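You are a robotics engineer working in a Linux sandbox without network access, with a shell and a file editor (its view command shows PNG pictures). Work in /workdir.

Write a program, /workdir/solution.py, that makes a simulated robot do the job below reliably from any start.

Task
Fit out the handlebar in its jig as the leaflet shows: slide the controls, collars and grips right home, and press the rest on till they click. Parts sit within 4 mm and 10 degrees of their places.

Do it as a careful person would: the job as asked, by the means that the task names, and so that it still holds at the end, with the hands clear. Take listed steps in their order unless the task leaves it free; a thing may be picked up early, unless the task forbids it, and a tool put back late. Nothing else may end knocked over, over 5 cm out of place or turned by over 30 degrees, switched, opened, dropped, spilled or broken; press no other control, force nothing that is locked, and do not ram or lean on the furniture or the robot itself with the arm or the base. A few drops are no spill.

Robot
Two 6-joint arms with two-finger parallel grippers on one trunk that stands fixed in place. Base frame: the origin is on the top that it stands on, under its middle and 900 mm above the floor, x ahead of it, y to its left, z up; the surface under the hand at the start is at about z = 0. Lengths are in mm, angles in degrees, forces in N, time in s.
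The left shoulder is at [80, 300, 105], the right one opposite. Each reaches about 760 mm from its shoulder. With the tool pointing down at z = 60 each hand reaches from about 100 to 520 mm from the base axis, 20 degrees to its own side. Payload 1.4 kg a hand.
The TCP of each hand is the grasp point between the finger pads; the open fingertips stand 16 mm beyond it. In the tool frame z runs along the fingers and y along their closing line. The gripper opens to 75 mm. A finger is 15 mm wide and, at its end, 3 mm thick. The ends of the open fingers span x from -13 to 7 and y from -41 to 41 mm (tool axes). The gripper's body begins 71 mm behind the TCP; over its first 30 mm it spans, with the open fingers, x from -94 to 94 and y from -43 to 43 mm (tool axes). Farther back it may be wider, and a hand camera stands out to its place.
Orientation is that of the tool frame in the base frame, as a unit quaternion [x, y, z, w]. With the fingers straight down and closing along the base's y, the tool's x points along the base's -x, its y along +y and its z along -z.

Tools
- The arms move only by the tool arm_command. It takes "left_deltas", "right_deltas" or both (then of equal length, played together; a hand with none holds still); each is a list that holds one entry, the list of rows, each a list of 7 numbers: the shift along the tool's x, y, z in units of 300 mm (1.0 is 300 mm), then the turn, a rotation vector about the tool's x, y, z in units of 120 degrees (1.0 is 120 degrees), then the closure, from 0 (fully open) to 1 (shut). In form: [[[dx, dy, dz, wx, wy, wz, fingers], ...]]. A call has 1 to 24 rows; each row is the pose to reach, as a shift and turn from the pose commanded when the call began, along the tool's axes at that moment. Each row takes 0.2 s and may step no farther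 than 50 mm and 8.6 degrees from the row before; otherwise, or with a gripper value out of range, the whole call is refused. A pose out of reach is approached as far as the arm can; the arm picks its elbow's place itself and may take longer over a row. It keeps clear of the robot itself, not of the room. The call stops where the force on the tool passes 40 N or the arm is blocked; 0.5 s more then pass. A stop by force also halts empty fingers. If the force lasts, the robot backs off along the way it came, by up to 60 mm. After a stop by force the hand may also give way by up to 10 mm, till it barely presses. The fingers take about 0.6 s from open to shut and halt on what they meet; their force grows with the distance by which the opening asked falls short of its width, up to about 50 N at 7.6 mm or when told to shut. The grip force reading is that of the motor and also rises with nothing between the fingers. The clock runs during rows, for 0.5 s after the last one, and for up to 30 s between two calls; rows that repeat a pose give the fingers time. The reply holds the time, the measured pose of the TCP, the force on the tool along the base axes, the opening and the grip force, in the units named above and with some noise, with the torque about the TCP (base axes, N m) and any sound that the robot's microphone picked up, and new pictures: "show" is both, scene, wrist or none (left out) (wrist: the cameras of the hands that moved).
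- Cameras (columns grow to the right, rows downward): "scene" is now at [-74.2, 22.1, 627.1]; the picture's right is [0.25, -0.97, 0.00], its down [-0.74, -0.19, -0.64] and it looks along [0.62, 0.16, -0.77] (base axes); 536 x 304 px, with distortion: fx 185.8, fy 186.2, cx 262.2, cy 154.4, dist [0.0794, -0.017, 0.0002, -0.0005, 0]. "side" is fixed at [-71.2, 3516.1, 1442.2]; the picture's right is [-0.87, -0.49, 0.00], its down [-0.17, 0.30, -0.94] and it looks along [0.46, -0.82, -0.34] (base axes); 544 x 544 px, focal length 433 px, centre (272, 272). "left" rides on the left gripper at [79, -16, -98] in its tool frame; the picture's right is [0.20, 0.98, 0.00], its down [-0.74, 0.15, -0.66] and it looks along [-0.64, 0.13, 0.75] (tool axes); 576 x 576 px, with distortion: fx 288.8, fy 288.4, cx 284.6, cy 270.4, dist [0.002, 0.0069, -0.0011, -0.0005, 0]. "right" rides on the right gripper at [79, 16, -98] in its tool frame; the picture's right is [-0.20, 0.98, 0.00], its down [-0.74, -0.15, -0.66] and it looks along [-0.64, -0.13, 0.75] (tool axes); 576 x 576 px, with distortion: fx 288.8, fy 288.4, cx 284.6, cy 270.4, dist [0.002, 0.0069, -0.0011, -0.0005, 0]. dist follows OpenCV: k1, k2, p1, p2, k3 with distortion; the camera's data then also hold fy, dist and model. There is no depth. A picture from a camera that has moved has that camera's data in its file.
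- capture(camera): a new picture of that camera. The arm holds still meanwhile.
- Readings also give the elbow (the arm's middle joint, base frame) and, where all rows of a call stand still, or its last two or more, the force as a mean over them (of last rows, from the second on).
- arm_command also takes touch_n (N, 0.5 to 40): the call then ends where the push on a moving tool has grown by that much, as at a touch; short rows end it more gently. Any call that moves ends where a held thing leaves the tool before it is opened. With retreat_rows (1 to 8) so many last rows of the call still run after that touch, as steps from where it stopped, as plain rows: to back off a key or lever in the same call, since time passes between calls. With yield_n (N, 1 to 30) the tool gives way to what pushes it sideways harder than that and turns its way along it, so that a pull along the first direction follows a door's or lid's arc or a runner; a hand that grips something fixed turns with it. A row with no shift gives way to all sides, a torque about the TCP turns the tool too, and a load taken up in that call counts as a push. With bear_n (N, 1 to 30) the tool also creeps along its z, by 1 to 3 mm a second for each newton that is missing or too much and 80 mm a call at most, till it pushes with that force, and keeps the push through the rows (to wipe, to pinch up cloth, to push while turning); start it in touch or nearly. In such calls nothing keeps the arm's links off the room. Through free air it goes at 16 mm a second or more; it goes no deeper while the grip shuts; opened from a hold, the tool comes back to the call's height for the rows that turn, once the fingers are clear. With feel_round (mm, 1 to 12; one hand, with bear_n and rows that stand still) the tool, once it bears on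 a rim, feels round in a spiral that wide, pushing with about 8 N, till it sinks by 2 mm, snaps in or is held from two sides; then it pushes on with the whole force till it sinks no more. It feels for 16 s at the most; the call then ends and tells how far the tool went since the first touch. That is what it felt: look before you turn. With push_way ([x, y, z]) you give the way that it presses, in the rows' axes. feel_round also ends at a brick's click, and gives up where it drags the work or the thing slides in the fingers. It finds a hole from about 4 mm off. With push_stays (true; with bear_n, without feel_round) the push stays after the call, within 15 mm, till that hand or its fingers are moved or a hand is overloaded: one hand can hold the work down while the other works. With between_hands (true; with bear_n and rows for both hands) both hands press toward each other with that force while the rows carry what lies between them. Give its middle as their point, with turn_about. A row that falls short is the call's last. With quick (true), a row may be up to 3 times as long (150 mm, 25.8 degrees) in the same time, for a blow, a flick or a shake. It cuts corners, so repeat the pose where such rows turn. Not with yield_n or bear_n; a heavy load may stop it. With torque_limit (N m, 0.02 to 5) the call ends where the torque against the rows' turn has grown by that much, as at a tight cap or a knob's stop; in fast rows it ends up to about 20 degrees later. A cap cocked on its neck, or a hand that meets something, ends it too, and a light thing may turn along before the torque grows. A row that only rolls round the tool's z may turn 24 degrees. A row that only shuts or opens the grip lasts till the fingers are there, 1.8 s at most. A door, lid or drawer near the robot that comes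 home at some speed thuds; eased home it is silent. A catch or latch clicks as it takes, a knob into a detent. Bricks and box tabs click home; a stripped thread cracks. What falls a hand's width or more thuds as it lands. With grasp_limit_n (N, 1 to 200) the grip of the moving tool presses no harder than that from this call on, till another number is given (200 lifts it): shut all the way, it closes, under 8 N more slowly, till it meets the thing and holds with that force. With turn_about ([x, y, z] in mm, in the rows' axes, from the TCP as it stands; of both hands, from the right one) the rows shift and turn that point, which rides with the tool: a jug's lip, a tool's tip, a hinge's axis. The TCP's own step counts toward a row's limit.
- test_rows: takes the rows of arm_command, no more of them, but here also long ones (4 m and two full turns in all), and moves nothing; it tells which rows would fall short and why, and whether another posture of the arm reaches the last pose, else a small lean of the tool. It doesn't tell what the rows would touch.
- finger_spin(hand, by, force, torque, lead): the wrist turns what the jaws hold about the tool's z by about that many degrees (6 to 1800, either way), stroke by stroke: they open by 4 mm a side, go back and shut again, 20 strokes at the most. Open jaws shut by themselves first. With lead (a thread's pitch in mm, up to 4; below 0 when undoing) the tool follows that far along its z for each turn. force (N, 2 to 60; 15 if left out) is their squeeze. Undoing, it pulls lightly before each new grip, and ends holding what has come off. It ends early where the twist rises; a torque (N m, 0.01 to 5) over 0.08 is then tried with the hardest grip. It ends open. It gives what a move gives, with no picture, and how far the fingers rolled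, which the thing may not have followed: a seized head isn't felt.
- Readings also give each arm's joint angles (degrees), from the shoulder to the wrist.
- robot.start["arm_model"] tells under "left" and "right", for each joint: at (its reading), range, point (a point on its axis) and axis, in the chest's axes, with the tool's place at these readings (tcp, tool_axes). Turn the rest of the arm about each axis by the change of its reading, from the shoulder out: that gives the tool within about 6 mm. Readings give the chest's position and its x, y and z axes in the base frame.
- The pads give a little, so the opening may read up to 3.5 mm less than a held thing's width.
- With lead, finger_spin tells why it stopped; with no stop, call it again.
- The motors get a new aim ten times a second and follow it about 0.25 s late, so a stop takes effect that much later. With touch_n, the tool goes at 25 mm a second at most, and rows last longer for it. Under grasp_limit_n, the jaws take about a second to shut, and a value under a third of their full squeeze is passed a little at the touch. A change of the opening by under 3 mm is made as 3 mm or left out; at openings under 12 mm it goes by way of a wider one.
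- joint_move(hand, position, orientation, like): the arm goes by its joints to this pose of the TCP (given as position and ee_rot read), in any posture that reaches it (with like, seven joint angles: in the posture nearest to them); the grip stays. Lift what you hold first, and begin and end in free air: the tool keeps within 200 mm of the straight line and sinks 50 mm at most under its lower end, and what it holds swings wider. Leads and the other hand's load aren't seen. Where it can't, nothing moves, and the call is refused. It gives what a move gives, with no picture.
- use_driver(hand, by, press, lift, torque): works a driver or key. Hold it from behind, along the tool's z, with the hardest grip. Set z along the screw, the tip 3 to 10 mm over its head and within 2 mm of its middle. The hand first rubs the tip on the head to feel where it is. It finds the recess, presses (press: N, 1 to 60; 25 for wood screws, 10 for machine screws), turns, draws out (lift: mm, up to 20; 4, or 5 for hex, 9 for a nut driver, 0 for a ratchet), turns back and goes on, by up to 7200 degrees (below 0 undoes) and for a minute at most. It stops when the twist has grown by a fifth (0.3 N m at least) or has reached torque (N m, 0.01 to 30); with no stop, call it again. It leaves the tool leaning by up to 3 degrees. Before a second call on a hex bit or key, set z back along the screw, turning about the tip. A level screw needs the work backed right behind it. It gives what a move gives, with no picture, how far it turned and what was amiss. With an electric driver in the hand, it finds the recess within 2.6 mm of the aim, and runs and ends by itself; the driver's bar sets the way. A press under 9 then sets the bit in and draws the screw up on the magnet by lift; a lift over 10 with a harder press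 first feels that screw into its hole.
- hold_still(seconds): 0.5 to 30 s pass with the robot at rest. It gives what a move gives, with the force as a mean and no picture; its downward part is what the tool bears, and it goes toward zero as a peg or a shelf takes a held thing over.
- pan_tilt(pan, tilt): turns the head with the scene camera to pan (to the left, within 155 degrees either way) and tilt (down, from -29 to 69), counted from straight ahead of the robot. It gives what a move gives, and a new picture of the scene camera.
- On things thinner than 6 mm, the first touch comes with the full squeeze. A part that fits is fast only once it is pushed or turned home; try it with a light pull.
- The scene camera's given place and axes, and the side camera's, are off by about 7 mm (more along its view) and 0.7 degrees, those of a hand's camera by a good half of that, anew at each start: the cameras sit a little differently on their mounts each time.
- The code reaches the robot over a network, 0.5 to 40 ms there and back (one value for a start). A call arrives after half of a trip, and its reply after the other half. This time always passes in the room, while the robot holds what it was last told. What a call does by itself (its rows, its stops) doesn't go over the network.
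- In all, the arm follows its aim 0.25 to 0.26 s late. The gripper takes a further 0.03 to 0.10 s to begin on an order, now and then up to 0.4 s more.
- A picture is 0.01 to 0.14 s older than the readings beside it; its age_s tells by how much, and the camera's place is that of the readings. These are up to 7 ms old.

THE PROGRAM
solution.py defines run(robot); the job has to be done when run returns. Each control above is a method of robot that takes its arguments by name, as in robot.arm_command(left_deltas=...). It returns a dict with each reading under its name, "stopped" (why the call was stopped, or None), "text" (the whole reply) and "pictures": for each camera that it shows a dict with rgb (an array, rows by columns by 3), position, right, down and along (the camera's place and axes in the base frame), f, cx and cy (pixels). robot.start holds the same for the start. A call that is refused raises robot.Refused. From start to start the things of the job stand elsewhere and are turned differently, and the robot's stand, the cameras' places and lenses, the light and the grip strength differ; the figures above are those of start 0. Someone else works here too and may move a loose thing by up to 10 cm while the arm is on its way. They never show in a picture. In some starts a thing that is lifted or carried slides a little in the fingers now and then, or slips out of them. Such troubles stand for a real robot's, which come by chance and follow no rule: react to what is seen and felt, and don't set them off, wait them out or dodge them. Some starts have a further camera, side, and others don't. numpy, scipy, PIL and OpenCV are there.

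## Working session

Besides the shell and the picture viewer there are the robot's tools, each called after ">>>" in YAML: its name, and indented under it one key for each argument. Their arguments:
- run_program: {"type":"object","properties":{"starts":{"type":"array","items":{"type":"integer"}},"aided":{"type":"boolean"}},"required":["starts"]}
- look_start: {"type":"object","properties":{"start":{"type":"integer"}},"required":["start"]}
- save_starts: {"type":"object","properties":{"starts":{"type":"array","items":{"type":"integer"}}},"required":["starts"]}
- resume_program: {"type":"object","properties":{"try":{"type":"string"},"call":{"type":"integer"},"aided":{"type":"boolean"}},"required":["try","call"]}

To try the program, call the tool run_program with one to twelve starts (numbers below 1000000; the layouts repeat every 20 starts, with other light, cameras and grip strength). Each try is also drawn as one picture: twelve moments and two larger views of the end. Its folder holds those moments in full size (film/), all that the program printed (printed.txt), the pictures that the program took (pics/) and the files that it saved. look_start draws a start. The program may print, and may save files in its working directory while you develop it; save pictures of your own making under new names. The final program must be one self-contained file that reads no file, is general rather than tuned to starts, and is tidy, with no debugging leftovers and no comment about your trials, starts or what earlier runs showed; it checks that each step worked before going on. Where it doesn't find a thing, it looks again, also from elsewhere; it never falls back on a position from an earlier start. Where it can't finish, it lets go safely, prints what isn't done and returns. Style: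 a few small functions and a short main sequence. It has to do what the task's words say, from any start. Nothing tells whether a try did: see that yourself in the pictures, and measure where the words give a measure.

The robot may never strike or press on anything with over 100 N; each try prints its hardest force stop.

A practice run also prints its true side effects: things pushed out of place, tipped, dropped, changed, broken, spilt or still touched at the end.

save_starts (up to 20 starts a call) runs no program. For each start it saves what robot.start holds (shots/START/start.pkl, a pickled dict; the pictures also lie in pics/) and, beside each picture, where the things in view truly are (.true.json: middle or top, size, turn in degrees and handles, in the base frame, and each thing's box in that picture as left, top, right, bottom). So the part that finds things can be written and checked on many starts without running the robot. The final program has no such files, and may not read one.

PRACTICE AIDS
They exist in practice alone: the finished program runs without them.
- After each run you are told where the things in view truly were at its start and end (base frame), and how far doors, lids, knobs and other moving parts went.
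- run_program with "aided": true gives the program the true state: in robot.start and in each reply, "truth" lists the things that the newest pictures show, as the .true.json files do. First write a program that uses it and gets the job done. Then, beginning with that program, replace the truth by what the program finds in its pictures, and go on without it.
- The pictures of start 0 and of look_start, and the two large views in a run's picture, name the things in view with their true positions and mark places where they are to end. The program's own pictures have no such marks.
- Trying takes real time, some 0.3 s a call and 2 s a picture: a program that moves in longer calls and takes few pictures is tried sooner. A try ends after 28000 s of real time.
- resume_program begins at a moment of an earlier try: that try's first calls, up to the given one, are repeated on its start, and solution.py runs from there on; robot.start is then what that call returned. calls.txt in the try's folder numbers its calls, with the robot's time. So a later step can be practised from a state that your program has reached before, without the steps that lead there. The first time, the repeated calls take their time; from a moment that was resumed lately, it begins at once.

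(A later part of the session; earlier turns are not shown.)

```bash
cd /workdir && cat src/g_main.py && cat dev/full.py && cat dev/dr.py && cat dev/hooks.py
```

```text
# ---------------------------------------------------------------- the job

def hand_for(part, arms, parts):
    """The arm at the part's end of the bar; for the other parts the arm that holds it, or that can take it best."""
    if part.on_bar:
        return max(arms, key=lambda arm: arm.outward * part.home[1, 3])
    return max(arms, key=lambda arm: np.inf if arm.held is part else plan_hold(arm, part, parts)[0])


def recover(arm, parts):
    """Frees the hand after a setback. It keeps hold of a part, and stays where that part is already on."""
    arm.stand()
    if arm.held:
        with suppress(Setback):
            look(arm, parts)
    if not arm.held:
        arm.grip(max(arm.asked, gape(arm.width, 10)))
    if not (arm.held and arm.held.engaged()):
        withdraw(arm)


def look_for(arms, part, parts):
    """Finds a part again with the hands that are free."""
    park(arms, parts)
    free = [arm for arm in arms if not arm.held]
    if not part.fallen:
        survey(free, parts)
    if part.pose is None:
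        search(free, part, parts)
    if part.pose is None:
        raise Impasse(f"the {part.name} could not be found")


def persist(arms, step, parts):
    """Does one step, and after a setback goes on from how things stand."""
    team = []
    for _ in range(12):
        try:
            for arm in team:
                recover(arm, parts)
            for part in step:
                if part.pose is None:
                    look_for(arms, part, parts)
            team = [hand_for(part, arms, parts) for part in step]
            park([arm for arm in arms if arm not in team], parts)
            fit(team, step, parts)
            if all(part.fitted or not part.due for part in step):
                return
        except Impasse:
            raise
        except Setback as setback:
            print(f"Setback: {setback}.")
    raise Impasse(f"the {step[0].name} could not be fitted")


def clear_way(arms, parts):
    """Looks for the loose parts again. One that was moved to where the bar's parts will overhang it is carried back."""
    for part in parts:
        part.pose = part.pose if part.cradled else None
    with suppress(Setback):
        park(arms, parts)
        survey(arms, parts)
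    overhang = cKDTree(np.concatenate([carry(part.home, part.shape.skin)[:, :2] for part in parts if part.on_bar]))
    for part in parts:
        if part.astray() and overhang.query(part.pose[:2, 3])[0] < 60:
            if any(plan_hold(arm, part, parts)[0] for arm in arms):
                persist(arms, [part], parts)


def put_away(arm, parts):
    """Frees the hand of a part that could not be fitted: it stays on the jig, or goes back to where it lay."""
    for _ in range(3):
        with suppress(Setback):
            recover(arm, parts)
            if arm.held and not arm.held.engaged():
                lay_down(arm, arm.held.taken_at, parts)
            break
    if arm.held:
        arm.release()
        withdraw(arm)


def run(robot):
    parts = leaflet()
    arms = [Arm(robot, side, parts) for side in ("right", "left")]
    arms[0].other, arms[1].other = arms[::-1]
    lever = next(part for part in parts if part.shape is BRAKE)
    with suppress(Setback):
        survey(arms, parts)
    try:
        for step in steps(parts) * 2:
            if lever in step and not lever.due:
                clear_way(arms, parts)
            for part in step:
                part.due = True
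            if not all(part.fitted for part in step):
                persist(arms, step, parts)
        park(arms[:1], parts)
        for _ in range(3):
            if straighten(arms[1], lever, parts) < 9.4:
                break
    except Setback as setback:
        print(f"Giving up: {setback}.")
        for arm in arms:
            with suppress(Setback):
                put_away(arm, parts)
    with suppress(Setback):
        park(arms, parts)
    missing = [part.name for part in parts if not part.fitted]
    print("Not fitted: " + ", ".join(missing) if missing else "All parts are fitted.")
def experiment(robot):
    main(robot)
    r = robot.capture(camera='scene')
    for t in r.get('truth') or []:
        if any(k in t['name'] for k in ('brake', 'board', 'jig', 'leaflet')): log('FINAL', t['name'], t['centre'], t['size'], t['yaw'], t['tilt'])
    log('FINAL tilts', [(t['name'].split()[-1], t['tilt']) for t in r.get('truth') or [] if t['centre'][2] > 80 and abs(t['centre'][0] - 270) < 70])
DROPS = {143: [110.7, 111.6, 103.5, 117.1, 113.4, 105.8], 144: [102.1, 106.5, 95.7, 107.9, 106.0, 95.7], 145: [98.3, 101.8, 98.1, 103.5, 102.2, 99.7], 146: [125.1, 121.5, 106.1, 125.5, 119.3, 105.7], 147: [103.6, 108.1, 101.3, 125.0, 126.1, 115.6]}
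def whole(robot):
    main(robot)
    r = robot.capture(camera='scene')
    for t in r.get('truth') or []:
        if any(k in t['name'] for k in ('brake', 'board', 'jig', 'leaflet')): log('FINAL', t['name'], t['centre'], t['size'], t['yaw'], t['tilt'])
    log('FINAL tilts', [(t['name'].split()[-1], t['tilt']) for t in r.get('truth') or [] if t['centre'][2] > 80 and abs(t['centre'][0] - 270) < 70])

def circle(arm, place, parts):
    views, tree = [], obstacles(parts, None)
    for yaw in (-100, -50, 0, 50, 100):
        for lean in (15, 30):
            T = pose((*place[:2], MAT + 80)) @ pointing(yaw, lean)
            if arm.leeway(T) > 3 and clearances(arm, [T], OPEN, tree)[0] > 12:
                with suppress(Setback):
                    travel(arm, T, parts)
                    views.append(look(arm, parts)); views[-1].call = CALL[0]
                break
    return views
def experiment(robot):
    p = robot.start['pictures']['left']
    n = [k for k, v in DROPS.items() if norm(np.subtract(v, np.concatenate([robot.start['pictures'][k]['rgb'].mean((0, 1)) for k in ('left', 'right')]))) < 1.5]
    if not n: return whole(robot)
    rng = np.random.default_rng(n[0]); parts = leaflet(); out = []
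    arms = [Arm(robot, side, parts) for side in ("right", "left")]
    arms[0].other, arms[1].other = arms[::-1]
    survey(arms, parts)
    by = {p.name: p for p in parts}
    for name in ('bell', 'right collar', 'key', 'left end cap', 'right signal', 'display', 'right end cap', 'left collar', 'left signal', 'brake lever', 'lamp'):
        part = by[name]; part.due = True
        try:
            arm = hand_for(part, arms, parts); park([a for a in arms if a is not arm], parts)
            pick(arm, part, parts)
            d, follow = rng.uniform(-25, 110), arm.follow
            def cut(path, pace, shake=0.0):
                P = np.array([arm.tool(q)[:3, 3] for q in path]); k = max(2, np.searchsorted(np.cumsum(np.r_[0, norm(np.diff(P, axis=0), axis=1)]), d))
                follow(path[:k], np.broadcast_to(pace, len(path))[:k])
            if d > 0:
                arm.follow = cut
                try: travel(arm, part.before_home(part.entry + 20) @ inv(arm.hold), parts)
                finally: del arm.follow
            at = arm.tool() @ arm.hold; arm.held = None; arm.grip(OPEN); arm.stand(); part.pose = None
            withdraw(arm); look(arm, parts)
            tr = robot.capture(camera='scene').get('truth') or []
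            key = name.split()[-1]
            c = [t for t in tr if key in t['name'] and (key not in ('grip', 'display') or t['name'].split()[-1] == key) and 'holder' not in t['name']]
            others = [q.pose[:3, 3] for q in parts if q.pose is not None and q.shape is part.shape]
            c.sort(key=lambda t: -min([norm(np.array(t['centre']) - [250, 70, 94] - o) for o in others] + [1e3]))
            place = np.array(c[0]['centre']) - [250, 70, 94] if c else at[:3, 3]
            known = {q.name: q.pose for q in parts}
            part.pose = pose(place - part.shape.skin.mean(0))
            views = circle(arm, place, parts)
            c2 = [t for t in LAST['r'].get('truth') or [] if c and t['name'] == c[0]['name']]
            c2.sort(key=lambda t: norm(np.array(t['centre']) - c[0]['centre']))
            log('DROP', name, 'from', at[:3, 3] + [250, 70, 94], 'to', [{k: t[k] for k in ('centre', 'size', 'yaw', 'tilt')} for t in c[:1] + c2[:1]], 'views', [v.call for v in views])
            out.append(dict(name=name, side=arm.side, at=at, truth=(c2 or c)[:1], known=known, found={q.name: q.found_at for q in parts}, views=[(v.call, v.camera, [(SHAPES[id(s)], T) for s, T in v.hand]) for v in views]))
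            pickle.dump(out, open('drops.pkl', 'wb'))
        except Setback as e:
            log('SKIP', name, e)
            for a in arms:
                with suppress(Setback): put_away(a, parts)
    park(arms, parts)


# ================= dev hooks
import pickle, time, traceback
np.set_printoptions(precision=1, suppress=True, linewidth=220)
LOG = open('log.txt', 'w'); REC = []; FITS = []; CALL = [0]; LAST = {'r': {}}; ARMS = {}; TRUTH = {}
_print = print
def log(*a): _print(f'[{CALL[0]}]', *a, file=LOG, flush=True)
SHAPES = {id(v): k for k, v in list(globals().items()) if isinstance(v, Shape)}; SHAPES.update({id(v): k for k, v in FINGERS.items()})
class Spy:
    def __init__(s, robot): s.robot, s.start, s.Refused = robot, robot.start, robot.Refused
    def __getattr__(s, name):
        def call(**kw):
            CALL[0] += 1
            t = time.time(); r = getattr(s.robot, name)(**kw); LAST['r'] = r; r['wall'] = (t, time.time())
            r['aims'] = {k: (a.aim.copy(), a.sag.copy()) for k, a in ARMS.items()}
            REC.append((name, kw, {k: ({c: {a: b for a, b in p.items() if a != 'rgb'} for c, p in v.items()} if k == 'pictures' else v) for k, v in r.items()}))
            extra = [l for l in r['text'].split('\n') if l.strip() and not l.startswith(('time', 'left_', 'right_', 'chest', 'head pan', 'left joints', 'right joints', 'stops so far'))]
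            if extra or name != 'arm_command': log('TEXT', name[:5], ' | '.join(extra)[:130], 'F', r.get('left_force'), r.get('right_force'))
            if CALL[0] % 100 == 0: dump()
            return r
        return call
_init = Arm.__init__
def init(s, robot, side, parts): _init(s, robot, side, parts); ARMS[side] = s
Arm.__init__ = init
_fit = Picture.fit
def fit_(s, group, guess, spread, others):
    out = _fit(s, group, guess, spread, others); nm = lambda g: [(SHAPES.get(id(a), 'GRIP'), T) for a, T in g]
    if not LAST.get('finding'): FITS.append(dict(call=CALL[0], group=nm(group), guess=guess, spread=spread, others=nm(others), out=out))
    return out
Picture.fit = fit_
def v6(T):
    v = between(np.eye(4), T); return np.r_[v[:3], np.degrees(v[3:])]
def truth(part):
    key = part.name.split()[-1]
    c = [t for t in LAST['r'].get('truth') or [] if key in t['name'] and (key not in ('grip', 'display') or t['name'].split()[-1] == key)]
    c.sort(key=lambda t: norm(np.array(t['centre']) - [250, 70, 94] - part.pose[:3, 3]))
    if not c: return ''
    sk = carry(part.pose, part.shape.skin); mid = (sk.min(0) + sk.max(0)) / 2
    return f"true-est {np.array(c[0]['centre']) - [250, 70, 94] - mid} yaw {c[0]['yaw']} tilt {c[0]['tilt']}"
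def tell(arm, part, tag):
    qs = ' '.join(('j' if f['group'][0][0] == 'JIG' else '') + '%d' % (100 * f['out'][2]) for f in FITS[-5:] if f['call'] == CALL[0])
    rel = np.r_[part.pose[:3, 3] - part.home[:3, 3], v6(pose(R=part.pose[:3, :3] @ part.home[:3, :3].T))[3:]]
    log(f"{tag} {part.name} q {qs} rel", rel, 'tcp', carry(inv(part.pose), arm.tool()[:3, 3]), 'f', arm.force, 'op', arm.opening, truth(part))
def wrap(name, after=None, before=None):
    f = globals()[name]
    def g(*a, **k):
        if before: before(*a, **k)
        try: out = f(*a, **k)
        except Setback as e: log('SETBACK in', name, e); raise
        if after: after(out, *a, **k)
        return out
    globals()[name] = g
wrap('see_held', lambda out, arm, *a: tell(arm, arm.held, 'held'))
wrap('see_part', lambda out, arm, part, *a: tell(arm, part, 'seen' if out else 'UNSEEN'))
def found(out, part, *a):
    LAST['finding'] = False
    if not out: return log('MISSING', part.name)
    e = min((part.pose[:2, 3] - np.subtract(v, (250, 70)) for k, v in KNOWN.items() if k == part.name or 'signal' in k and 'signal' in part.name), key=norm)
    log('found', part.name, e, round((heading(part.pose) - heading(part.home) + 180) % 360 - 180))
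wrap('find', found, lambda *a: LAST.update(finding=True))
def planned(out, arm, part, parts):
    if not LAST.pop('reach', 0) or not out[0]: return
    hold, w = part.choices()[out[1]]
    log('PLAN', part.name, arm.side, 't', LAST['r'].get('time'), 'lean', round(np.degrees(np.arccos(-hold[2, 2]))), 'yaw', [round(np.degrees(np.arctan2(-T[0, 1], T[1, 1]))) for T in (part.pose @ hold, out[2] @ hold)], w, 'merit %.2f' % out[0], '' if out[2] is part.home else 'RELAY %s -> %s tip %s'%(part.pose[:2,3],out[2][:2,3],(hold@FINGERTIP)[:2,3]))
wrap('plan_hold', planned); wrap('reach_for', None, lambda *a: LAST.update(reach=1))
def tried(c, part, view):
    miss, ray = part.pose[:3, 3] - part.before_home(1.3)[:3, 3], unit(part.pose[:3, 3] - view.camera[:3, 3]); side = unit(np.cross(ray, UP))
    if not part.on_bar: log('TRY', part.name, '|', 0, int(c), part.tries, part.heard, '%.1f %.1f %.1f' % (miss @ ray, miss @ side, miss @ np.cross(side, ray)), '| [0. 0.]', truth(part), 'z', part.pose[2, 3].round(1))
wrap('has_caught', tried)
for _n in ('pick', 'thread', 'slide', 'press', 'let_go', 'insert', 'recover', 'survey', 'park', 'inspect', 'put_away', 'back_up', 'straighten', 'lay_down', 'drag'):
    if _n in globals(): wrap(_n, None, None if _n == 'park' else lambda *a, _n=_n: log('>>', _n))
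def print(*a):
    log('PRINT', *a)
    if not str(a[0]).startswith('Setback'): _print(*a)
def dump():
    pickle.dump(dict(rec=REC, fits=FITS), open('rec.pkl', 'wb'))
KNOWN = {'light switch': (386, 102), 'bell': (378, 212), 'throttle': (320, -200), 'brake lever': (290, 292), 'right collar': (240, -204), 'left collar': (240, 308), 'right grip': (382, -254),
         'left grip': (382, 358), 'right end cap': (240, -252), 'left end cap': (240, 356), 'display': (378, 158), 'cover': (308, -276), 'key': (360, -174), 'lamp': (379, 267), 'right signal': (336, -142), 'left signal': (388, -142)}
main = globals().get('run')
def run(robot):
    t0 = time.process_time()
    try: experiment(Spy(robot))
    except Exception: log(traceback.format_exc()); _print(traceback.format_exc()[-200:])
    log('END cpu', time.process_time() - t0, 'time', LAST['r'].get('time')); dump()
def which(robot): return int(round(robot.start['left_position'][2] * 10 + robot.start['right_position'][2] * 10))
```

```bash
cd /workdir && cat src/b_things.py src/d_arm.py
```

```text
# ---------------------------------------------------------------- the hand, the jig and the parts

def finger(side):
    sections = [(-69, 0, 0, 3, 0), (-69, -94, 6.3, 3, 27), (-58, -90, 6.3, 3, 26), (-45, -60.3, 6.3, 3.1, 19),
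                (-10.3, -28.6, 6.3, 0.8, 6.7), (16, -5.4, 6.7, -0.1, 2.6), (16, 0, 0, 1, 0)]
    return Shape(loft([[(x1, side * (gap + thick), z), (x0, side * (gap + thick), z), (x0, side * gap, z),
                        (x1, side * gap, z)][::side] for z, x0, x1, gap, thick in sections]))


FINGERS = {side: finger(side) for side in (1, -1)}
PALM = Shape(box(-94, 8, 50, -101, -62), lathe([(0, -210), (38, -210), (38, -101), (0, -101)], (-44, 0, 0)))
CAMERA = Shape(box(-13, 13, 13, -24, 2))
FINGERTIP, FINGER_CORNER, WRIST = pose((0.6, 0, 16)), pose((6, 0, 16)), np.array([-44, 0, -166])


def fingers(opening):
    return [(shape, pose((0, side * opening / 2, 0))) for side, shape in FINGERS.items()]


def hand(opening):
    return fingers(opening) + [(PALM, np.eye(4))]


MAT = -82.0          # height of the mat under the bar
TABLE = -94.0        # height of the table that the mat's board and the robot stand on
AHEAD = 178.0        # foot of the leaflet, which leans back by 1 in 5
LEAFLET = -250, 170  # its right and its left edge
TUBE_END = 208.0     # end of the bar's tube, out of which a tapered plug stands
BAR_END = 210.0
RIM = 5.2            # height of the rims round the sockets

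JIG = Shape(
    rounded_box(-51.5, 42, 34, -19.3, 12, 2),
    rounded_box(42, 82, 54, -9.5, -4.5, 1.5),
    lathe([(0, -TUBE_END), (11, -TUBE_END), (11, TUBE_END), (0, TUBE_END)], axis="y", start=np.arccos(8.5 / 11)),
    lathe([(0, -BAR_END), (8.1, -BAR_END), (9.3, -TUBE_END)], axis="y"),
    lathe([(9.3, TUBE_END), (8.1, BAR_END), (0, BAR_END)], axis="y"),
    lathe([(0, -56), (15, -56), (15, -34)], axis="y"),
    lathe([(15, 34), (15, 56), (0, 56)], axis="y"),
    oblong([(28.1, 23.1, 12), (28.1, 23.1, 16.3), (25.9, 20.9, 16.3), (25.9, 20.9, 12)], (6, 0, 0)),
    oblong([(10.2, 10.2, -4.5), (10.2, 10.2, 0.3), (7.8, 7.8, 0.3), (7.8, 7.8, -4.5)], (67, 0, 0)),
    lathe([(9.7, 12), (9.7, 16.3), (7.8, 16.3), (7.8, 12)], (-40, 0, 0)),
    *[lathe([(9.7, -4.5), (9.7, -0.6), (7.7, -0.6), (7.7, -4.5)], (66.8, y, 0)) for y in (42, -42)],
    *[box(-0.3, 12.3, 1.1, 11, 12.2, y) for y in (-6, -2, 2, 6)])

BACKDROP = Shape(box(-33, 33, 33, MAT, -19),             # the jig's post and the leaflet
                 loft([[(x + 3, LEAFLET[1], z), (x, LEAFLET[1], z), (x, LEAFLET[0], z), (x + 3, LEAFLET[0], z)]
                       for x, z in ((AHEAD - 4, MAT), (AHEAD + 46, MAT + 250))]))

BAR_DOTS = np.array([(0, side * y, 8.5) for side in (1, -1) for y in range(65, 205, 27)])
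JIG_COLOURS = [(BAR_DOTS, (1.05, 1.05, 1.1)),
               (np.r_[BAR_DOTS[::2] + (24, 0, 0), BAR_DOTS[1::2] - (24, 0, 8)], (0.53, 0.67, 0.75)),
               (np.array([(x, y, 12) for x in (-45, -20, 5, 30) for y in (-28, 28)]), (0.56, 0.59, 0.64))]


def rubber(width):
    """A grip that the fingers have squashed to this width."""
    quads, edges, sides = tube(16.3, 12.6, 50)
    scale = (np.clip(width / 32.4, 0.7, 1), 1, 1)
    return Shape((quads * scale, edges * scale, sides))


RING, FOOT = tube(15.7, 12.1, 8.8, flat=9.7), box(-7.6, 7.6, 7.6, -25.6, -14.5)
SWITCH = Shape(RING, FOOT, box(-24.1, -12.9, 8.4, -3.1, 13.6), box(-24, -13.9, 5.7, 13.6, 18.5))
BELL = Shape(lathe(dome(18.6, 18.8, 23.7, 34.5)), RING, FOOT, box(-26.8, -10, 3.9, 11.8, 14.6))
THROTTLE = Shape(RING, FOOT, box(-35.3, -14.5, 8.6, -8.3, -3.8))
BRAKE = Shape(rod([(37.3, 4.6, 1.6), (45.2, 31.4, 1.6), (40.1, 71.2, 1.6), (42.1, 104, 1.6)], 4.6),
              RING, box(14.5, 41.9, 7.5, -5.1, 4.6), FOOT)
COLLAR = Shape(tube(15.7, 11.9, 4.8))
GRIP = rubber(32.4)
CAP = Shape(lathe([(0, 0), (12.7, 0), (12.7, -7), (15.9, -7), (15.9, 5), (14, 7), (0, 7)], axis="y"))
DISPLAY = Shape(box(-19.9, -13.7, 15.3, 13, 13.8), box(-24.7, 24.7, 19.9, 0, 13.7), box(-21.7, 21.7, 16.8, 13, 13.75))
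COVER = Shape(oblong([(29, 24.2, 16.1), (29, 24.2, 0), (31.9, 26.9, 0), (31.9, 26.9, 16.5), (23, 18.1, 16.5),
                      (23, 18.1, 16.1), (29, 24.2, 16.1), (29, 24.2, 0)]))
KEY = Shape(lathe([(0, 0), (6.95, 0), (6.95, 13.35), (5.4, 14), (0, 14)]))
LAMP = Shape(lathe([(0, -16), (11.2, -16), (15.8, -12), (15.8, 14.9), (13.2, 16), (0, 16)], axis="x"),
             box(-6.8, 6.8, 6.8, -23, -14))
SIGNAL = Shape(lathe(dome(10.1, 6.1, 16, 22.7)), lathe([(0, 0.5), (5.6, 0.5), (5.6, 6.1)]))


class Part:
    """A part with the colours of its first solids, its place, its height over the mat, and the holds that it allows."""

    def __init__(self, name, shape, colours, home, height, holds):
        self.name, self.shape, self.colours, self.home, self.holds = name, shape, colours, home, holds
        self.lying = pose((0, 0, MAT + height))
        self.on_bar = norm(home[[0, 2], 3]) < 1
        self.way = np.array([0, -np.sign(home[1, 3]), 0]) if self.on_bar else -UP
        self.entry = TUBE_END - abs(home[1, 3]) - shape.skin[:, 1].min() if self.on_bar else RIM
        along = self.way @ home[:3, :3]
        self.nose = along * (shape.skin @ along).max()
        self.soft, self.round, self.clicks = shape is GRIP, shape in (KEY, SIGNAL), shape is CAP or not self.on_bar
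        self.cradled, self.spins = shape not in (DISPLAY, COVER, KEY), np.array([1, 1, 0.01 if self.round else 1])
        self.slack, self.grey = 16 if self.on_bar else 20 if shape is COVER else 12, np.ptp(colours[0]) < 0.1
        self.rolls, self.middle = shape in (COLLAR, GRIP, CAP), shape.skin.mean(0)
        self.pose, self.found_at, self.taken_at, self.lost_at, self.goal = None, None, None, None, home
        self.due, self.caught, self.fitted, self.fallen, self.tipped = False, False, False, False, False
        self.tries, self.presses, self.heard, self.shunned = 0, 0, 0, []

    def unsure(self, mm, degrees):
        """Covariance of its pose where it rests. The brake lever's weight tips it; a round part shows no spin."""
        if self.engaged():
            return doubt(1 + 1.5 * abs(self.way), self.spins * (3, 3 + 5 * (self.shape is BRAKE), 3))
        if self.tipped:
            axes = np.kron(np.eye(2), self.pose[:3, :3])
            return axes.T @ doubt((mm, mm, 1), (2, 2, degrees)) @ axes
        return doubt((mm, mm, 1), self.spins * (0.7, 0.7 + 5 * (self.shape is BRAKE), degrees))

    def levelled(self):
        """Its pose with the scatter of the measurement taken out, where it is in its fitting or on the mat."""
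        if self.engaged():
            return self.before_home(1 if self.clicks else self.shortfall())
        if self.tipped or self.pose[2, 3] > self.lying[2, 3] + 20:
            return self.pose
        return pose((*self.pose[:2, 3], 0)) @ turn("z", 0 if self.round else heading(self.pose)) @ self.lying

    def before_home(self, distance):
        return shifted(self.home, -self.way * distance)

    def at_rest(self):
        """Its pose once it is fitted: a ring hangs in its play, and the brake lever droops."""
        height = -0.6 * (not self.clicks) if self.on_bar else 0.6
        return shifted(self.home, UP * height) @ turn("y", 10 * (self.shape is BRAKE))

    def shortfall(self):
        """How far it still has to go along its way."""
        return (self.home[:3, 3] - self.pose[:3, 3]) @ self.way

    def engaged(self):
        """Whether the bar or its socket has caught it, and it is still there."""
        if not self.caught or self.pose is None:
            return False
        return self.shortfall() < self.entry + 3 and norm(np.cross(self.pose[:3, 3] - self.home[:3, 3], self.way)) < 7

    def forget(self, fallen=False):
        """Drops its pose, unless it is caught in its place. If it was lost before, it may have fallen over."""
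        if not self.engaged():
            self.fallen = fallen or self.lost_at is not None
            self.pose, self.lost_at, self.caught = None, carry(self.pose, self.middle)[:2], False

    def rolled(self, up):
        """The turn that brings its top toward this direction, if it is alike all round the bar."""
        return turn("y", np.degrees(np.arctan2(up[0], up[2])) * self.rolls)

    def upright(self, T):
        return (T @ self.rolled(T[2]))[2, 2] > 0.99 - 0.02 * self.round and abs(T[2, 3] - self.lying[2, 3]) < 3.5

    def settle(self, T):
        """Takes over a pose found after a fall. Of ends that look alike, the one toward the robot is the outer one."""
        T = T @ self.rolled(T[2])
        if self.shape in (COLLAR, GRIP) and T[:3, 1] @ (self.home[:3, 1] - (1.5, 0, 0)) < 0:
            T = T @ turn("z", 180)
        self.pose, self.fallen, self.tipped = T, True, not self.upright(T)
        self.remember()

    def remember(self):
        """Notes where it was first found."""
        if self.pose is not None and self.found_at is None:
            self.found_at = self.taken_at = self.levelled()

    def tumbles(self):
        """Its poses on the mat, upright and tipped every way."""
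        turns = [turn("x", np.degrees(np.arccos(1 - k / 30))) @ turn("z", 137.5 * k) for k in range(61)]
        turns = [T @ pose(-self.middle) for T in turns]
        return [shifted(T, UP * (MAT + 2 - carry(T, self.shape.skin)[:, 2].min())) for T in turns]

    def dots(self):
        """Some points of each coloured solid, with its colour."""
        return [(skin[RANDOM.choice(len(skin), 24)], colour) for skin, colour in zip(self.shape.skins, self.colours)]

    def cradle(self):
        """Points on the frame that it lay in, and on the block that the brake lever rested on."""
        low = self.shape.skin[carry(self.lying, self.shape.skin)[:, 2] < MAT + 9]
        (x, y, _), floor = low.max(0) + 4, MAT - self.lying[2, 3]
        block = [box(33, 53, 10, floor, -3, 70)] * (self.shape is BRAKE)
        return carry(self.found_at, Shape(box(-x, x, y, floor, floor + 6), *block).skin)

    def seated(self):
        return norm(self.pose[:3, 3] - self.home[:3, 3]) < 4

    def astray(self):
        """Whether it lies loose, away from where it was first found."""
        loose = self.pose is not None and not (self.cradled or self.caught)
        return loose and norm(self.pose[:3, 3] - self.found_at[:3, 3]) > 10

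    def toppled(self):
        """Whether a fall may have left it so that it has to be stood up before it can be fitted."""
        return self.fallen and not self.caught and (self.tipped or self.cradled)

    def pinches(self):
        """Holds from above, as it lies, that have the part midway between the fingers; the deep ones first."""
        point, found = carry(self.holds[0][0], FINGERTIP[:3, 3]) * (1, 0, 1) + 4 * UP, []
        yaws = (-90, 90) if self.rolls else range(0, 360, 30 if self.round or self.shape is BELL else 90)
        spins, leans = range(0, 180, 20 if self.rolls else 180), range(-180, 180, 5)
        for depth, spin, yaw, lean in product((4, 1, -2), spins, yaws, leans):
            hold = pose(point) @ turn("y", spin) @ pointing(yaw, lean) @ pose((0, 0, depth)) @ inv(FINGERTIP)
            if (self.pose @ hold)[2, 2] < -0.55 and abs(self.pose @ hold)[2, 1] < 0.35:
                x, y, z = carry(inv(hold), self.shape.skin).T
                y = y[(abs(z + 1) < 17) & (x < 6.7) & (x > 0.88 * z - 19.5)]
                if len(y) and y.max() > 6.5 and abs(y.max() + y.min()) < 2.5:
                    found.append((hold, np.ptp(y)))
        return found

    def stood(self, goal, hold):
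        """Its pose as it is set upright in this hold. A low part is let go a little early, and rocks upright."""
        spin = self.rolled(-hold[:3, 2])
        tilt = np.cross((inv(spin) @ hold)[:3, 2], -UP)
        tilt = unit(tilt) * np.clip(norm(tilt) - 0.55, 0, 0.13 * (self.shape is not BELL))
        return goal @ twist(np.r_[0, 0, 0, tilt]) @ inv(spin)

    def choices(self):
        """The ways to take it, with makeshift ones if it is astray; or to set the shut fingers on it for its click."""
        (x, y, top), leans = self.shape.skin.max(0), (0, 15, 30, -15, 45)
        if self.toppled():
            return self.holds + self.pinches()
        if self.astray():
            return self.holds + [hold for roll in (0, 10, -10) for end in (0, 1, -1) for hold in
                                 holds((0, end * (y - 5), 8), 2 * x, [-90, 90], leans, roll)
                                 + holds((end * (x - 5), 0, 8), 2 * y, [0], leans, roll)]
        if not (self.clicks and self.engaged()):
            return self.holds
        if self.on_bar:
            return holds((0, 5.5, -4), 31.4, [-90], [20, 14])
        return holds((0, 0, top + 5), 0, range(0, 360, 30), [6, 12, 18], by=FINGER_CORNER)


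def holds(place, width, yaws, leans, roll=0, by=FINGERTIP):
    """Poses of the tool that bring its fingertips to a place in a part's frame, with the widths held, best first."""
    return [(pose(place) @ pointing(yaw, lean, roll) @ inv(by), width) for lean in leans for yaw in yaws]


def leaflet():
    """The parts in the leaflet's order."""
    def pair(name, shape, colours, y, hold):
        return [Part(f"{side} {name}", shape, colours, turn("z", yaw) @ pose((0, y, 0)), 16.6, hold)
                for side, yaw in (("right", 180), ("left", 0))]
    leans, round_about = (10, 15, 20, 25, 30, 0), range(-120, 121, 15)
    iron, steel = (0.38, 0.4, 0.43), (0.64, 0.66, 0.7)
    return [
        Part("light switch", SWITCH, [(0.17, 0.36, 0.58)], pose((0, -65, 0)), 26,
             holds((-4.2, 0, -6), 39.8, [90], [20, 25, 30], 2)),
        Part("bell", BELL, [(0.72, 0.61, 0.3)], pose((0, 65, 0)), 26, holds((0, 0, 19), 37.2, [-90], [15])),
        Part("throttle", THROTTLE, [(0.68, 0.14, 0.09)], pose((0, -83, 0)), 26,
             holds((-10, 0, -12), 51.4, [90], [38])),
        Part("brake lever", BRAKE, [(0.8, 0.82, 0.85), iron, steel], pose((0, 83, 0)), 26,
             holds((13.3, 1.2, -7.5), 58.8, [-90], [36, 34])),
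        *pair("collar", COLLAR, [(0.14, 0.48, 0.29)], 97, holds((0, 2, -3), 31.4, [-90], [30, 20, 10])),
        *pair("grip", GRIP, [(0.62, 0.39, 0.21)], 152, holds((0, 0, -7), 32.6, [-90], [20])),
        *pair("end cap", CAP, [(0.54, 0.13, 0.08)], BAR_END,
              holds((0, 4.3, -2.7), 31.4, [-90], [18, 13]) + holds((0, 4.3, -1.5), 31.4, [-90], [16])),
        Part("display", DISPLAY, [(0.48, 0.91, 0.63)], pose((6, 0, 12)), 0.4,
             holds((0, 0, 10.7), 49.6, [-90], leans, 2.5) + holds((0, 0, 10.7), 49.6, [90], leans, -2.5)
             + holds((0, 0, 10.3), 39.8, [0, 180], leans)),
        Part("cover", COVER, [(0.99, 0.62, 0.43)], pose((6, 0, 12)), 1,
             holds((0, 0, 7), 53.8, [0, 180], leans) + holds((0, 0, 7), 63.8, [-90, 90], leans)),
        Part("key", KEY, [(0.31, 0.62, 0.45)], pose((-40, 0, 12)), 1.7,
             holds((0, 0, 10), 13.6, round_about, leans[:4])),
        Part("lamp", LAMP, [(0.16, 0.17, 0.18)], pose((67, 0, 18.5)), 24,
             holds((0, 0, -5), 32, [-90, 90], leans) + holds((0, 0, -6), 31.6, [0, 180], leans)),
        *[Part(f"{side} signal", SIGNAL, [(0.92, 0.74, 0.37)], pose((66.8, y, -4.5)), 1.2,
               holds((0, 0, 10), 19.2, round_about, leans[:5])) for side, y in (("right", -42), ("left", 42))]]


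def steps(parts):
    """The parts one by one, but the end caps together: pressed against each other, they don't push the jig along."""
    caps = [part for part in parts if part.shape is CAP]
    return [caps if part in caps else [part] for part in parts if part is not caps[1]]


# ---------------------------------------------------------------- arms

JOINTS = [0, 1, 3, 4, 5, 6]
STIFFNESS = np.repeat([80e3, 10e3], 3)                   # of the joints, in N mm a radian
PLAY = np.radians([0.3, 0.3, 0.3, 0.5, 0.5, 0.7])        # what a joint's reading is off by from move to move
OPEN = 75.0


class Setback(Exception):
    """A step did not work."""


class Impasse(Setback):
    """A step did not work, and trying again won't help."""


def friction(q):
    """How far friction keeps each joint behind its aim; the shoulder's grows with its load."""
    return np.radians([0.35, 0.85 + 0.75 * np.sin(q[1]), 0.9, 0.75, 0.78, 0.75])


def gape(width, more):
    """The opening that clears a thing of this width; fingers that only push stay shut."""
    return min(width + more, OPEN) if width else 0


class Arm:
    """An arm whose flaws (place of its foot, joint offsets, play) are learnt from its pictures of the jig."""

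    def __init__(self, robot, side, parts):
        self.robot, self.side, self.parts, self.other = robot, side, parts, None
        self.outward = 1 if side == "left" else -1
        model = robot.start["arm_model"][side]
        self.rest, self.ranges = np.radians(model["at"])[JOINTS], np.radians(model["range"])[JOINTS]
        pivots = np.array(model["point"])[JOINTS]
        self.axes, self.pivots = unit(np.array(model["axis"])[JOINTS]), pivots - pivots[0]
        self.tcp = pose(model["tcp"] - pivots[0], Rotation.from_matrix(np.transpose(model["tool_axes"])).as_matrix())
        self.foot = pose(pivots[0] + robot.start["chest position"])
        self.base, self.located = pose((-280, 0, TABLE)), False
        self.flaws = np.zeros(18)
        self.spread = np.diag(np.r_[30, 30, 12, np.radians([0.7, 0.7, 5] + [2] * 6), PLAY] ** 2)
        self.q, self.aim, self.lag, self.sag = self.rest, self.rest, np.zeros(6), np.zeros(6)
        self.asked, self.work, self.held, self.hold, self.width = OPEN, None, None, np.eye(4), 0
        self.note(robot.start)
        self.mount = self.find_mount(robot.start["pictures"][side])

    def note(self, reply):
        """Takes over the readings; the play of each joint that has moved is unknown again."""
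        q = np.radians(reply[self.side + "_joint angles"])[JOINTS]
        self.read = pose(reply[self.side + "_position"], Rotation.from_quat(reply[self.side + "_ee_rot"]).as_matrix())
        kept = np.r_[np.ones(12), np.exp(-abs(q - self.q) / np.radians(6))]
        self.flaws *= kept
        self.spread = self.spread * np.outer(kept, kept) + np.diag((1.02 - kept ** 2) * np.r_[np.zeros(12), PLAY] ** 2)
        self.spread[:6, :6] += doubt(0.1, 0.01)
        self.q, self.opening, self.force = q, reply[self.side + "_opening"], np.array(reply[self.side + "_force"])

    def find_mount(self, shot):
        """Where the camera truly sits on the tool, from how it sees the fingers."""
        axes = Rotation.from_matrix(np.c_[shot["right"], shot["down"], shot["along"]]).as_matrix()
        guess = inv(pose(shot["position"], axes)) @ self.read
        beyond = [(Shape(box(-110, 20, 90, -101, -50)), guess)]
        return inv(Picture(shot).fit(fingers(self.opening), guess, doubt(4, 0.3), beyond)[0])

    @property
    def limits(self):
        """The readings that the joints can reach: an offset may bring a joint's hard stop into its range."""
        return np.clip(self.ranges + (-0.035, 0.035) - self.flaws[6:12, None], *np.hsplit(self.ranges, 2))

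    def chain(self, q):
        """The tool's pose from the foot at these joint angles, and its Jacobian in the tool's axes."""
        T, axes, pivots = np.eye(4), [], []
        for axis, pivot, angle in zip(self.axes, self.pivots, q - self.rest):
            axes.append(T[:3, :3] @ axis)
            pivots.append(carry(T, pivot))
            R = cv2.Rodrigues(axis * angle)[0]
            T = T @ pose(pivot - R @ pivot, R)
        T = T @ self.tcp
        return T, np.c_[np.cross(axes, T[:3, 3] - pivots) @ T[:3, :3], axes @ T[:3, :3]].T

    def tool(self, q=None, flaws=None):
        """Where the tool truly is at these readings."""
        q, flaws = self.q if q is None else q, self.flaws if flaws is None else flaws
        return self.base @ self.foot @ twist(flaws[:6]) @ self.chain(q + flaws[6:12] + flaws[12:])[0]

    def joints(self, goal, near=None):
        """The readings at which the tool is at the goal; at a joint's limit it gives up its turn first."""
        offsets, goal = self.flaws[6:12] + self.flaws[12:], inv(self.base @ self.foot @ twist(self.flaws[:6])) @ goal
        bearing = self.axes[0, 2] * np.arctan2(goal[1, 3], goal[0, 3])
        q = np.array([bearing, 0.4, 1.8, 0.9, 1.57, 0]) if near is None else near
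        weight, (low, high) = np.repeat([1, 20], 3), self.limits.T + [[0.02], [-0.02]]
        for _ in range(30):
            T, J = self.chain(q + offsets)
            J, miss = J * weight[:, None], between(T, goal) * weight
            step = np.linalg.solve(J.T @ J + np.eye(6), J.T @ miss)
            J[:, ((q <= low) & (step < 0)) | ((q >= high) & (step > 0))] = 0
            step = np.linalg.solve(J.T @ J + np.eye(6), J.T @ miss)
            q = np.clip(q + step * min(1, 0.4 / (abs(step).max() + 1e-9)), low, high)
            if abs(step).max() < 1e-3:
                break
        return q

    def leeway(self, goal, force=np.zeros(3)):
        """Degrees left to the nearest joint limit with the tool pushing at the goal; below 0 if it is out of reach.

        An elbow that is nearly straight counts as near its limit.
        """
        q = self.joints(goal)
        miss, aims = between(self.tool(q), goal), np.array([q, q + self.load(q, force)])
        left = min(np.min([aims - self.limits[:, 0], self.limits[:, 1] - aims]), q[2] / 4 - 0.05)
        return np.degrees(left - norm(miss[3:])) - norm(miss[:3])

    def line(self, first, last):
        """Joint angles from first to last that take the tool along a straight line and turn it evenly."""
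        start, goal = self.tool(first), self.tool(last)
        way, path = between(start, goal), []
        for share in np.linspace(0, 1, 2 + int(norm(way[:3]) / 12 + abs(last - first).max() / 0.15)):
            q = first + share * (last - first)
            T = start @ twist(share * way)
            path.append(self.joints(T if norm(way[3:]) < 0.3 else pose(T[:3, 3], self.tool(q)[:3, :3]), q))
        return path

    def load(self, q, force):
        """How far the aims must lie beyond the joints for the held part, or the fingertips, to push with this force."""
        force = force @ self.tool(q)[:3, :3]
        point = (self.hold if self.held else FINGERTIP)[:3, 3]
        return self.chain(q)[1].T @ np.r_[force, np.cross(point, force)] / STIFFNESS

    def course(self, path, pace, force=np.zeros(3), shake=0.0):
        """Aims, one for each row, that lead through the joint angles of the path at pace mm a row.

        Each lies ahead by what friction and the push take. A fading shake at the end frees the joints of friction.
        """
        q, aims, paces, band = self.q, [self.aim], [], friction(path[-1])
        for goal, speed in zip(path, np.broadcast_to(pace, len(path))):
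            load = self.sag + self.load(goal, force)
            for there in np.linspace(q, goal, 2 + int(abs(goal - q).max() / 0.03))[1:]:
                self.lag, q = np.clip(self.lag + 20 * (there - q), -band, band), there
                aims.append(q + load + self.lag)
                paces.append(speed)
        poses = [self.chain(aim)[0] for aim in aims]
        steps = np.array([between(A, B) for A, B in zip(poses, poses[1:])])
        cost = np.maximum(norm(steps[:, :3], axis=1) / paces, norm(steps[:, 3:], axis=1) / 0.12)
        cost = np.cumsum(np.r_[0, cost + 1e-6])
        marks = np.linspace(0, cost[-1], 2 + int(cost[-1]))[1:]
        aims = list(np.transpose([np.interp(marks, cost, column) for column in np.transpose(aims)]))
        if shake:
            swings = np.linspace(shake, 0.85, 6) * np.tile([1, -1], 3)
            aims += [q + load + swing * band * [1, 1, -1, 1, 1, 1] for swing in swings.repeat(2)] + [q + load]
            self.lag = np.zeros(6)
        return np.clip(aims, *self.limits.T)

    def rows(self, aims):
        start, scale = self.chain(self.aim)[0], np.repeat([300, np.radians(120)], 3)
        return [[*map(float, between(start, self.chain(aim)[0]) / scale), 1 - self.asked / OPEN] for aim in aims]

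    def follow(self, path, pace, shake=0.0):
        """Moves through free air, and learns from where the joints come to rest how far they hang."""
        play({self: self.course(path, pace, shake=shake)}, wait=3)
        miss, band = self.aim - self.q - self.sag, friction(self.q) * (0.1 if shake else 1.3)
        self.lag = np.clip(miss, -band, band)
        miss = miss - self.lag
        if abs(miss).max() > np.radians(1.5):
            self.stand()
        else:
            self.sag = np.clip(self.sag + np.clip(0.7 * miss, -0.005, 0.005), -0.015, 0.015)
        if abs(miss).max() > np.radians(3) and norm(self.chain(self.q)[1][:3] @ miss) > 12:
            raise Setback("the hand met something on its way")

    def way_to(self, goal):
        return self.line(self.q, self.joints(goal, self.q))

    def move(self, goal, pace=8, shake=0.0):
        self.follow(self.way_to(goal), pace, shake)

    def stand(self):
        """Sets the aims of both arms on the joints as they stand: a stop leaves them at a pose that isn't told."""
        for arm in (self, self.other):
            arm.aim, arm.lag = arm.q, np.zeros(6)
        at, turned = self.read[:3, 3].tolist(), Rotation.from_matrix(self.read[:3, :3]).as_quat().tolist()
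        with suppress(self.robot.Refused):
            take_in([self], self.robot.joint_move(hand=self.side, position=at, orientation=turned))

    def grip(self, opening, newtons=200):
        """Sets the fingers. The robot may end the call as they let go; the opening then tells how things stand."""
        self.asked = opening
        with suppress(Setback):
            play({self: [self.aim]}, wait=2 if newtons > 50 else 9, grasp_limit_n=newtons)

    def release(self):
        """Opens the fingers with no push left on them, so that the hand stays where it is."""
        self.stand()
        self.held = None
        self.grip(gape(self.width, 10))
        self.stand()

    def learn(self, picture, group, others):
        """Corrects the flaws by a fit of the group, which stands in the world but may have been nudged."""
        def view(flaws):
            return inv(self.tool(flaws=flaws) @ self.mount)
        guess, fits = view(self.flaws), []
        J = np.transpose([between(guess, view(self.flaws + 1e-4 * e)) / 1e-4 for e in np.eye(18)])
        for nudged in (0, 1):
            before = self.spread + nudged * np.pad(doubt((4, 4, 2), (0.3, 0.3, 0.8)), (0, 12))
            T, left, quality = picture.fit(group, guess, J @ before @ J.T, others)
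            fits.append((quality - 0.07 * nudged, T, left, before))
            if quality > 0.65:
                break
        quality, T, left, before = max(fits, key=lambda fit: fit[0])
        if quality > 0.45:
            spread = J @ before @ J.T
            gain = before @ J.T @ inv(spread)
            for _ in range(3):
                self.flaws = self.flaws + gain @ between(view(self.flaws), T)
            self.spread = before - gain @ (spread - left) @ gain.T
        return quality


def take_in(arms, reply):
    """Notes the readings, and puts clicks and pops down to the parts that these arms work on.

    A pop from a part that was never pressed comes from its nearest neighbour, which then has to be fitted again.
    """
    sounds = str(reply.get("heard"))
    for arm in arms:
        arm.note(reply)
        arm.other.note(reply)
        if arm.work:
            arm.work.heard += sounds.count("snap") / len(arms)
        suspects = [part for part in arm.parts[::-1] if part.heard or (part is arm.work and part.presses)]
        if "pop" in sounds and suspects:
            part = min(suspects, key=lambda part: 0 if part is arm.work else norm(between(part.home, arm.tool())[:3]))
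            part.heard = max(part.heard - sounds.count("pop") / len(arms), 0)
            if part.fitted:
                part.fitted, part.caught = False, part.on_bar


def play(courses, wait=0, **options):
    """Takes one arm or both through their aims and then waits so many rows."""
    count, robot = max(map(len, courses.values())) + wait, next(iter(courses)).robot
    for first in range(0, count, 24):
        aims = {arm: [course[min(i, len(course) - 1)] for i in range(first, min(first + 24, count))]
                for arm, course in courses.items()}
        try:
            reply = robot.arm_command(**{arm.side + "_deltas": [arm.rows(aims[arm])] for arm in courses}, **options)
        except robot.Refused as refusal:
            raise Setback(f"a move was refused ({refusal})")
        take_in(courses, reply)
        for arm in courses:
            arm.aim = aims[arm][-1]
            if reply["stopped"] or "out of reach" in reply["text"]:
                arm.stand()
        if reply["stopped"]:
            raise Setback("the hand was stopped")
    return reply
```

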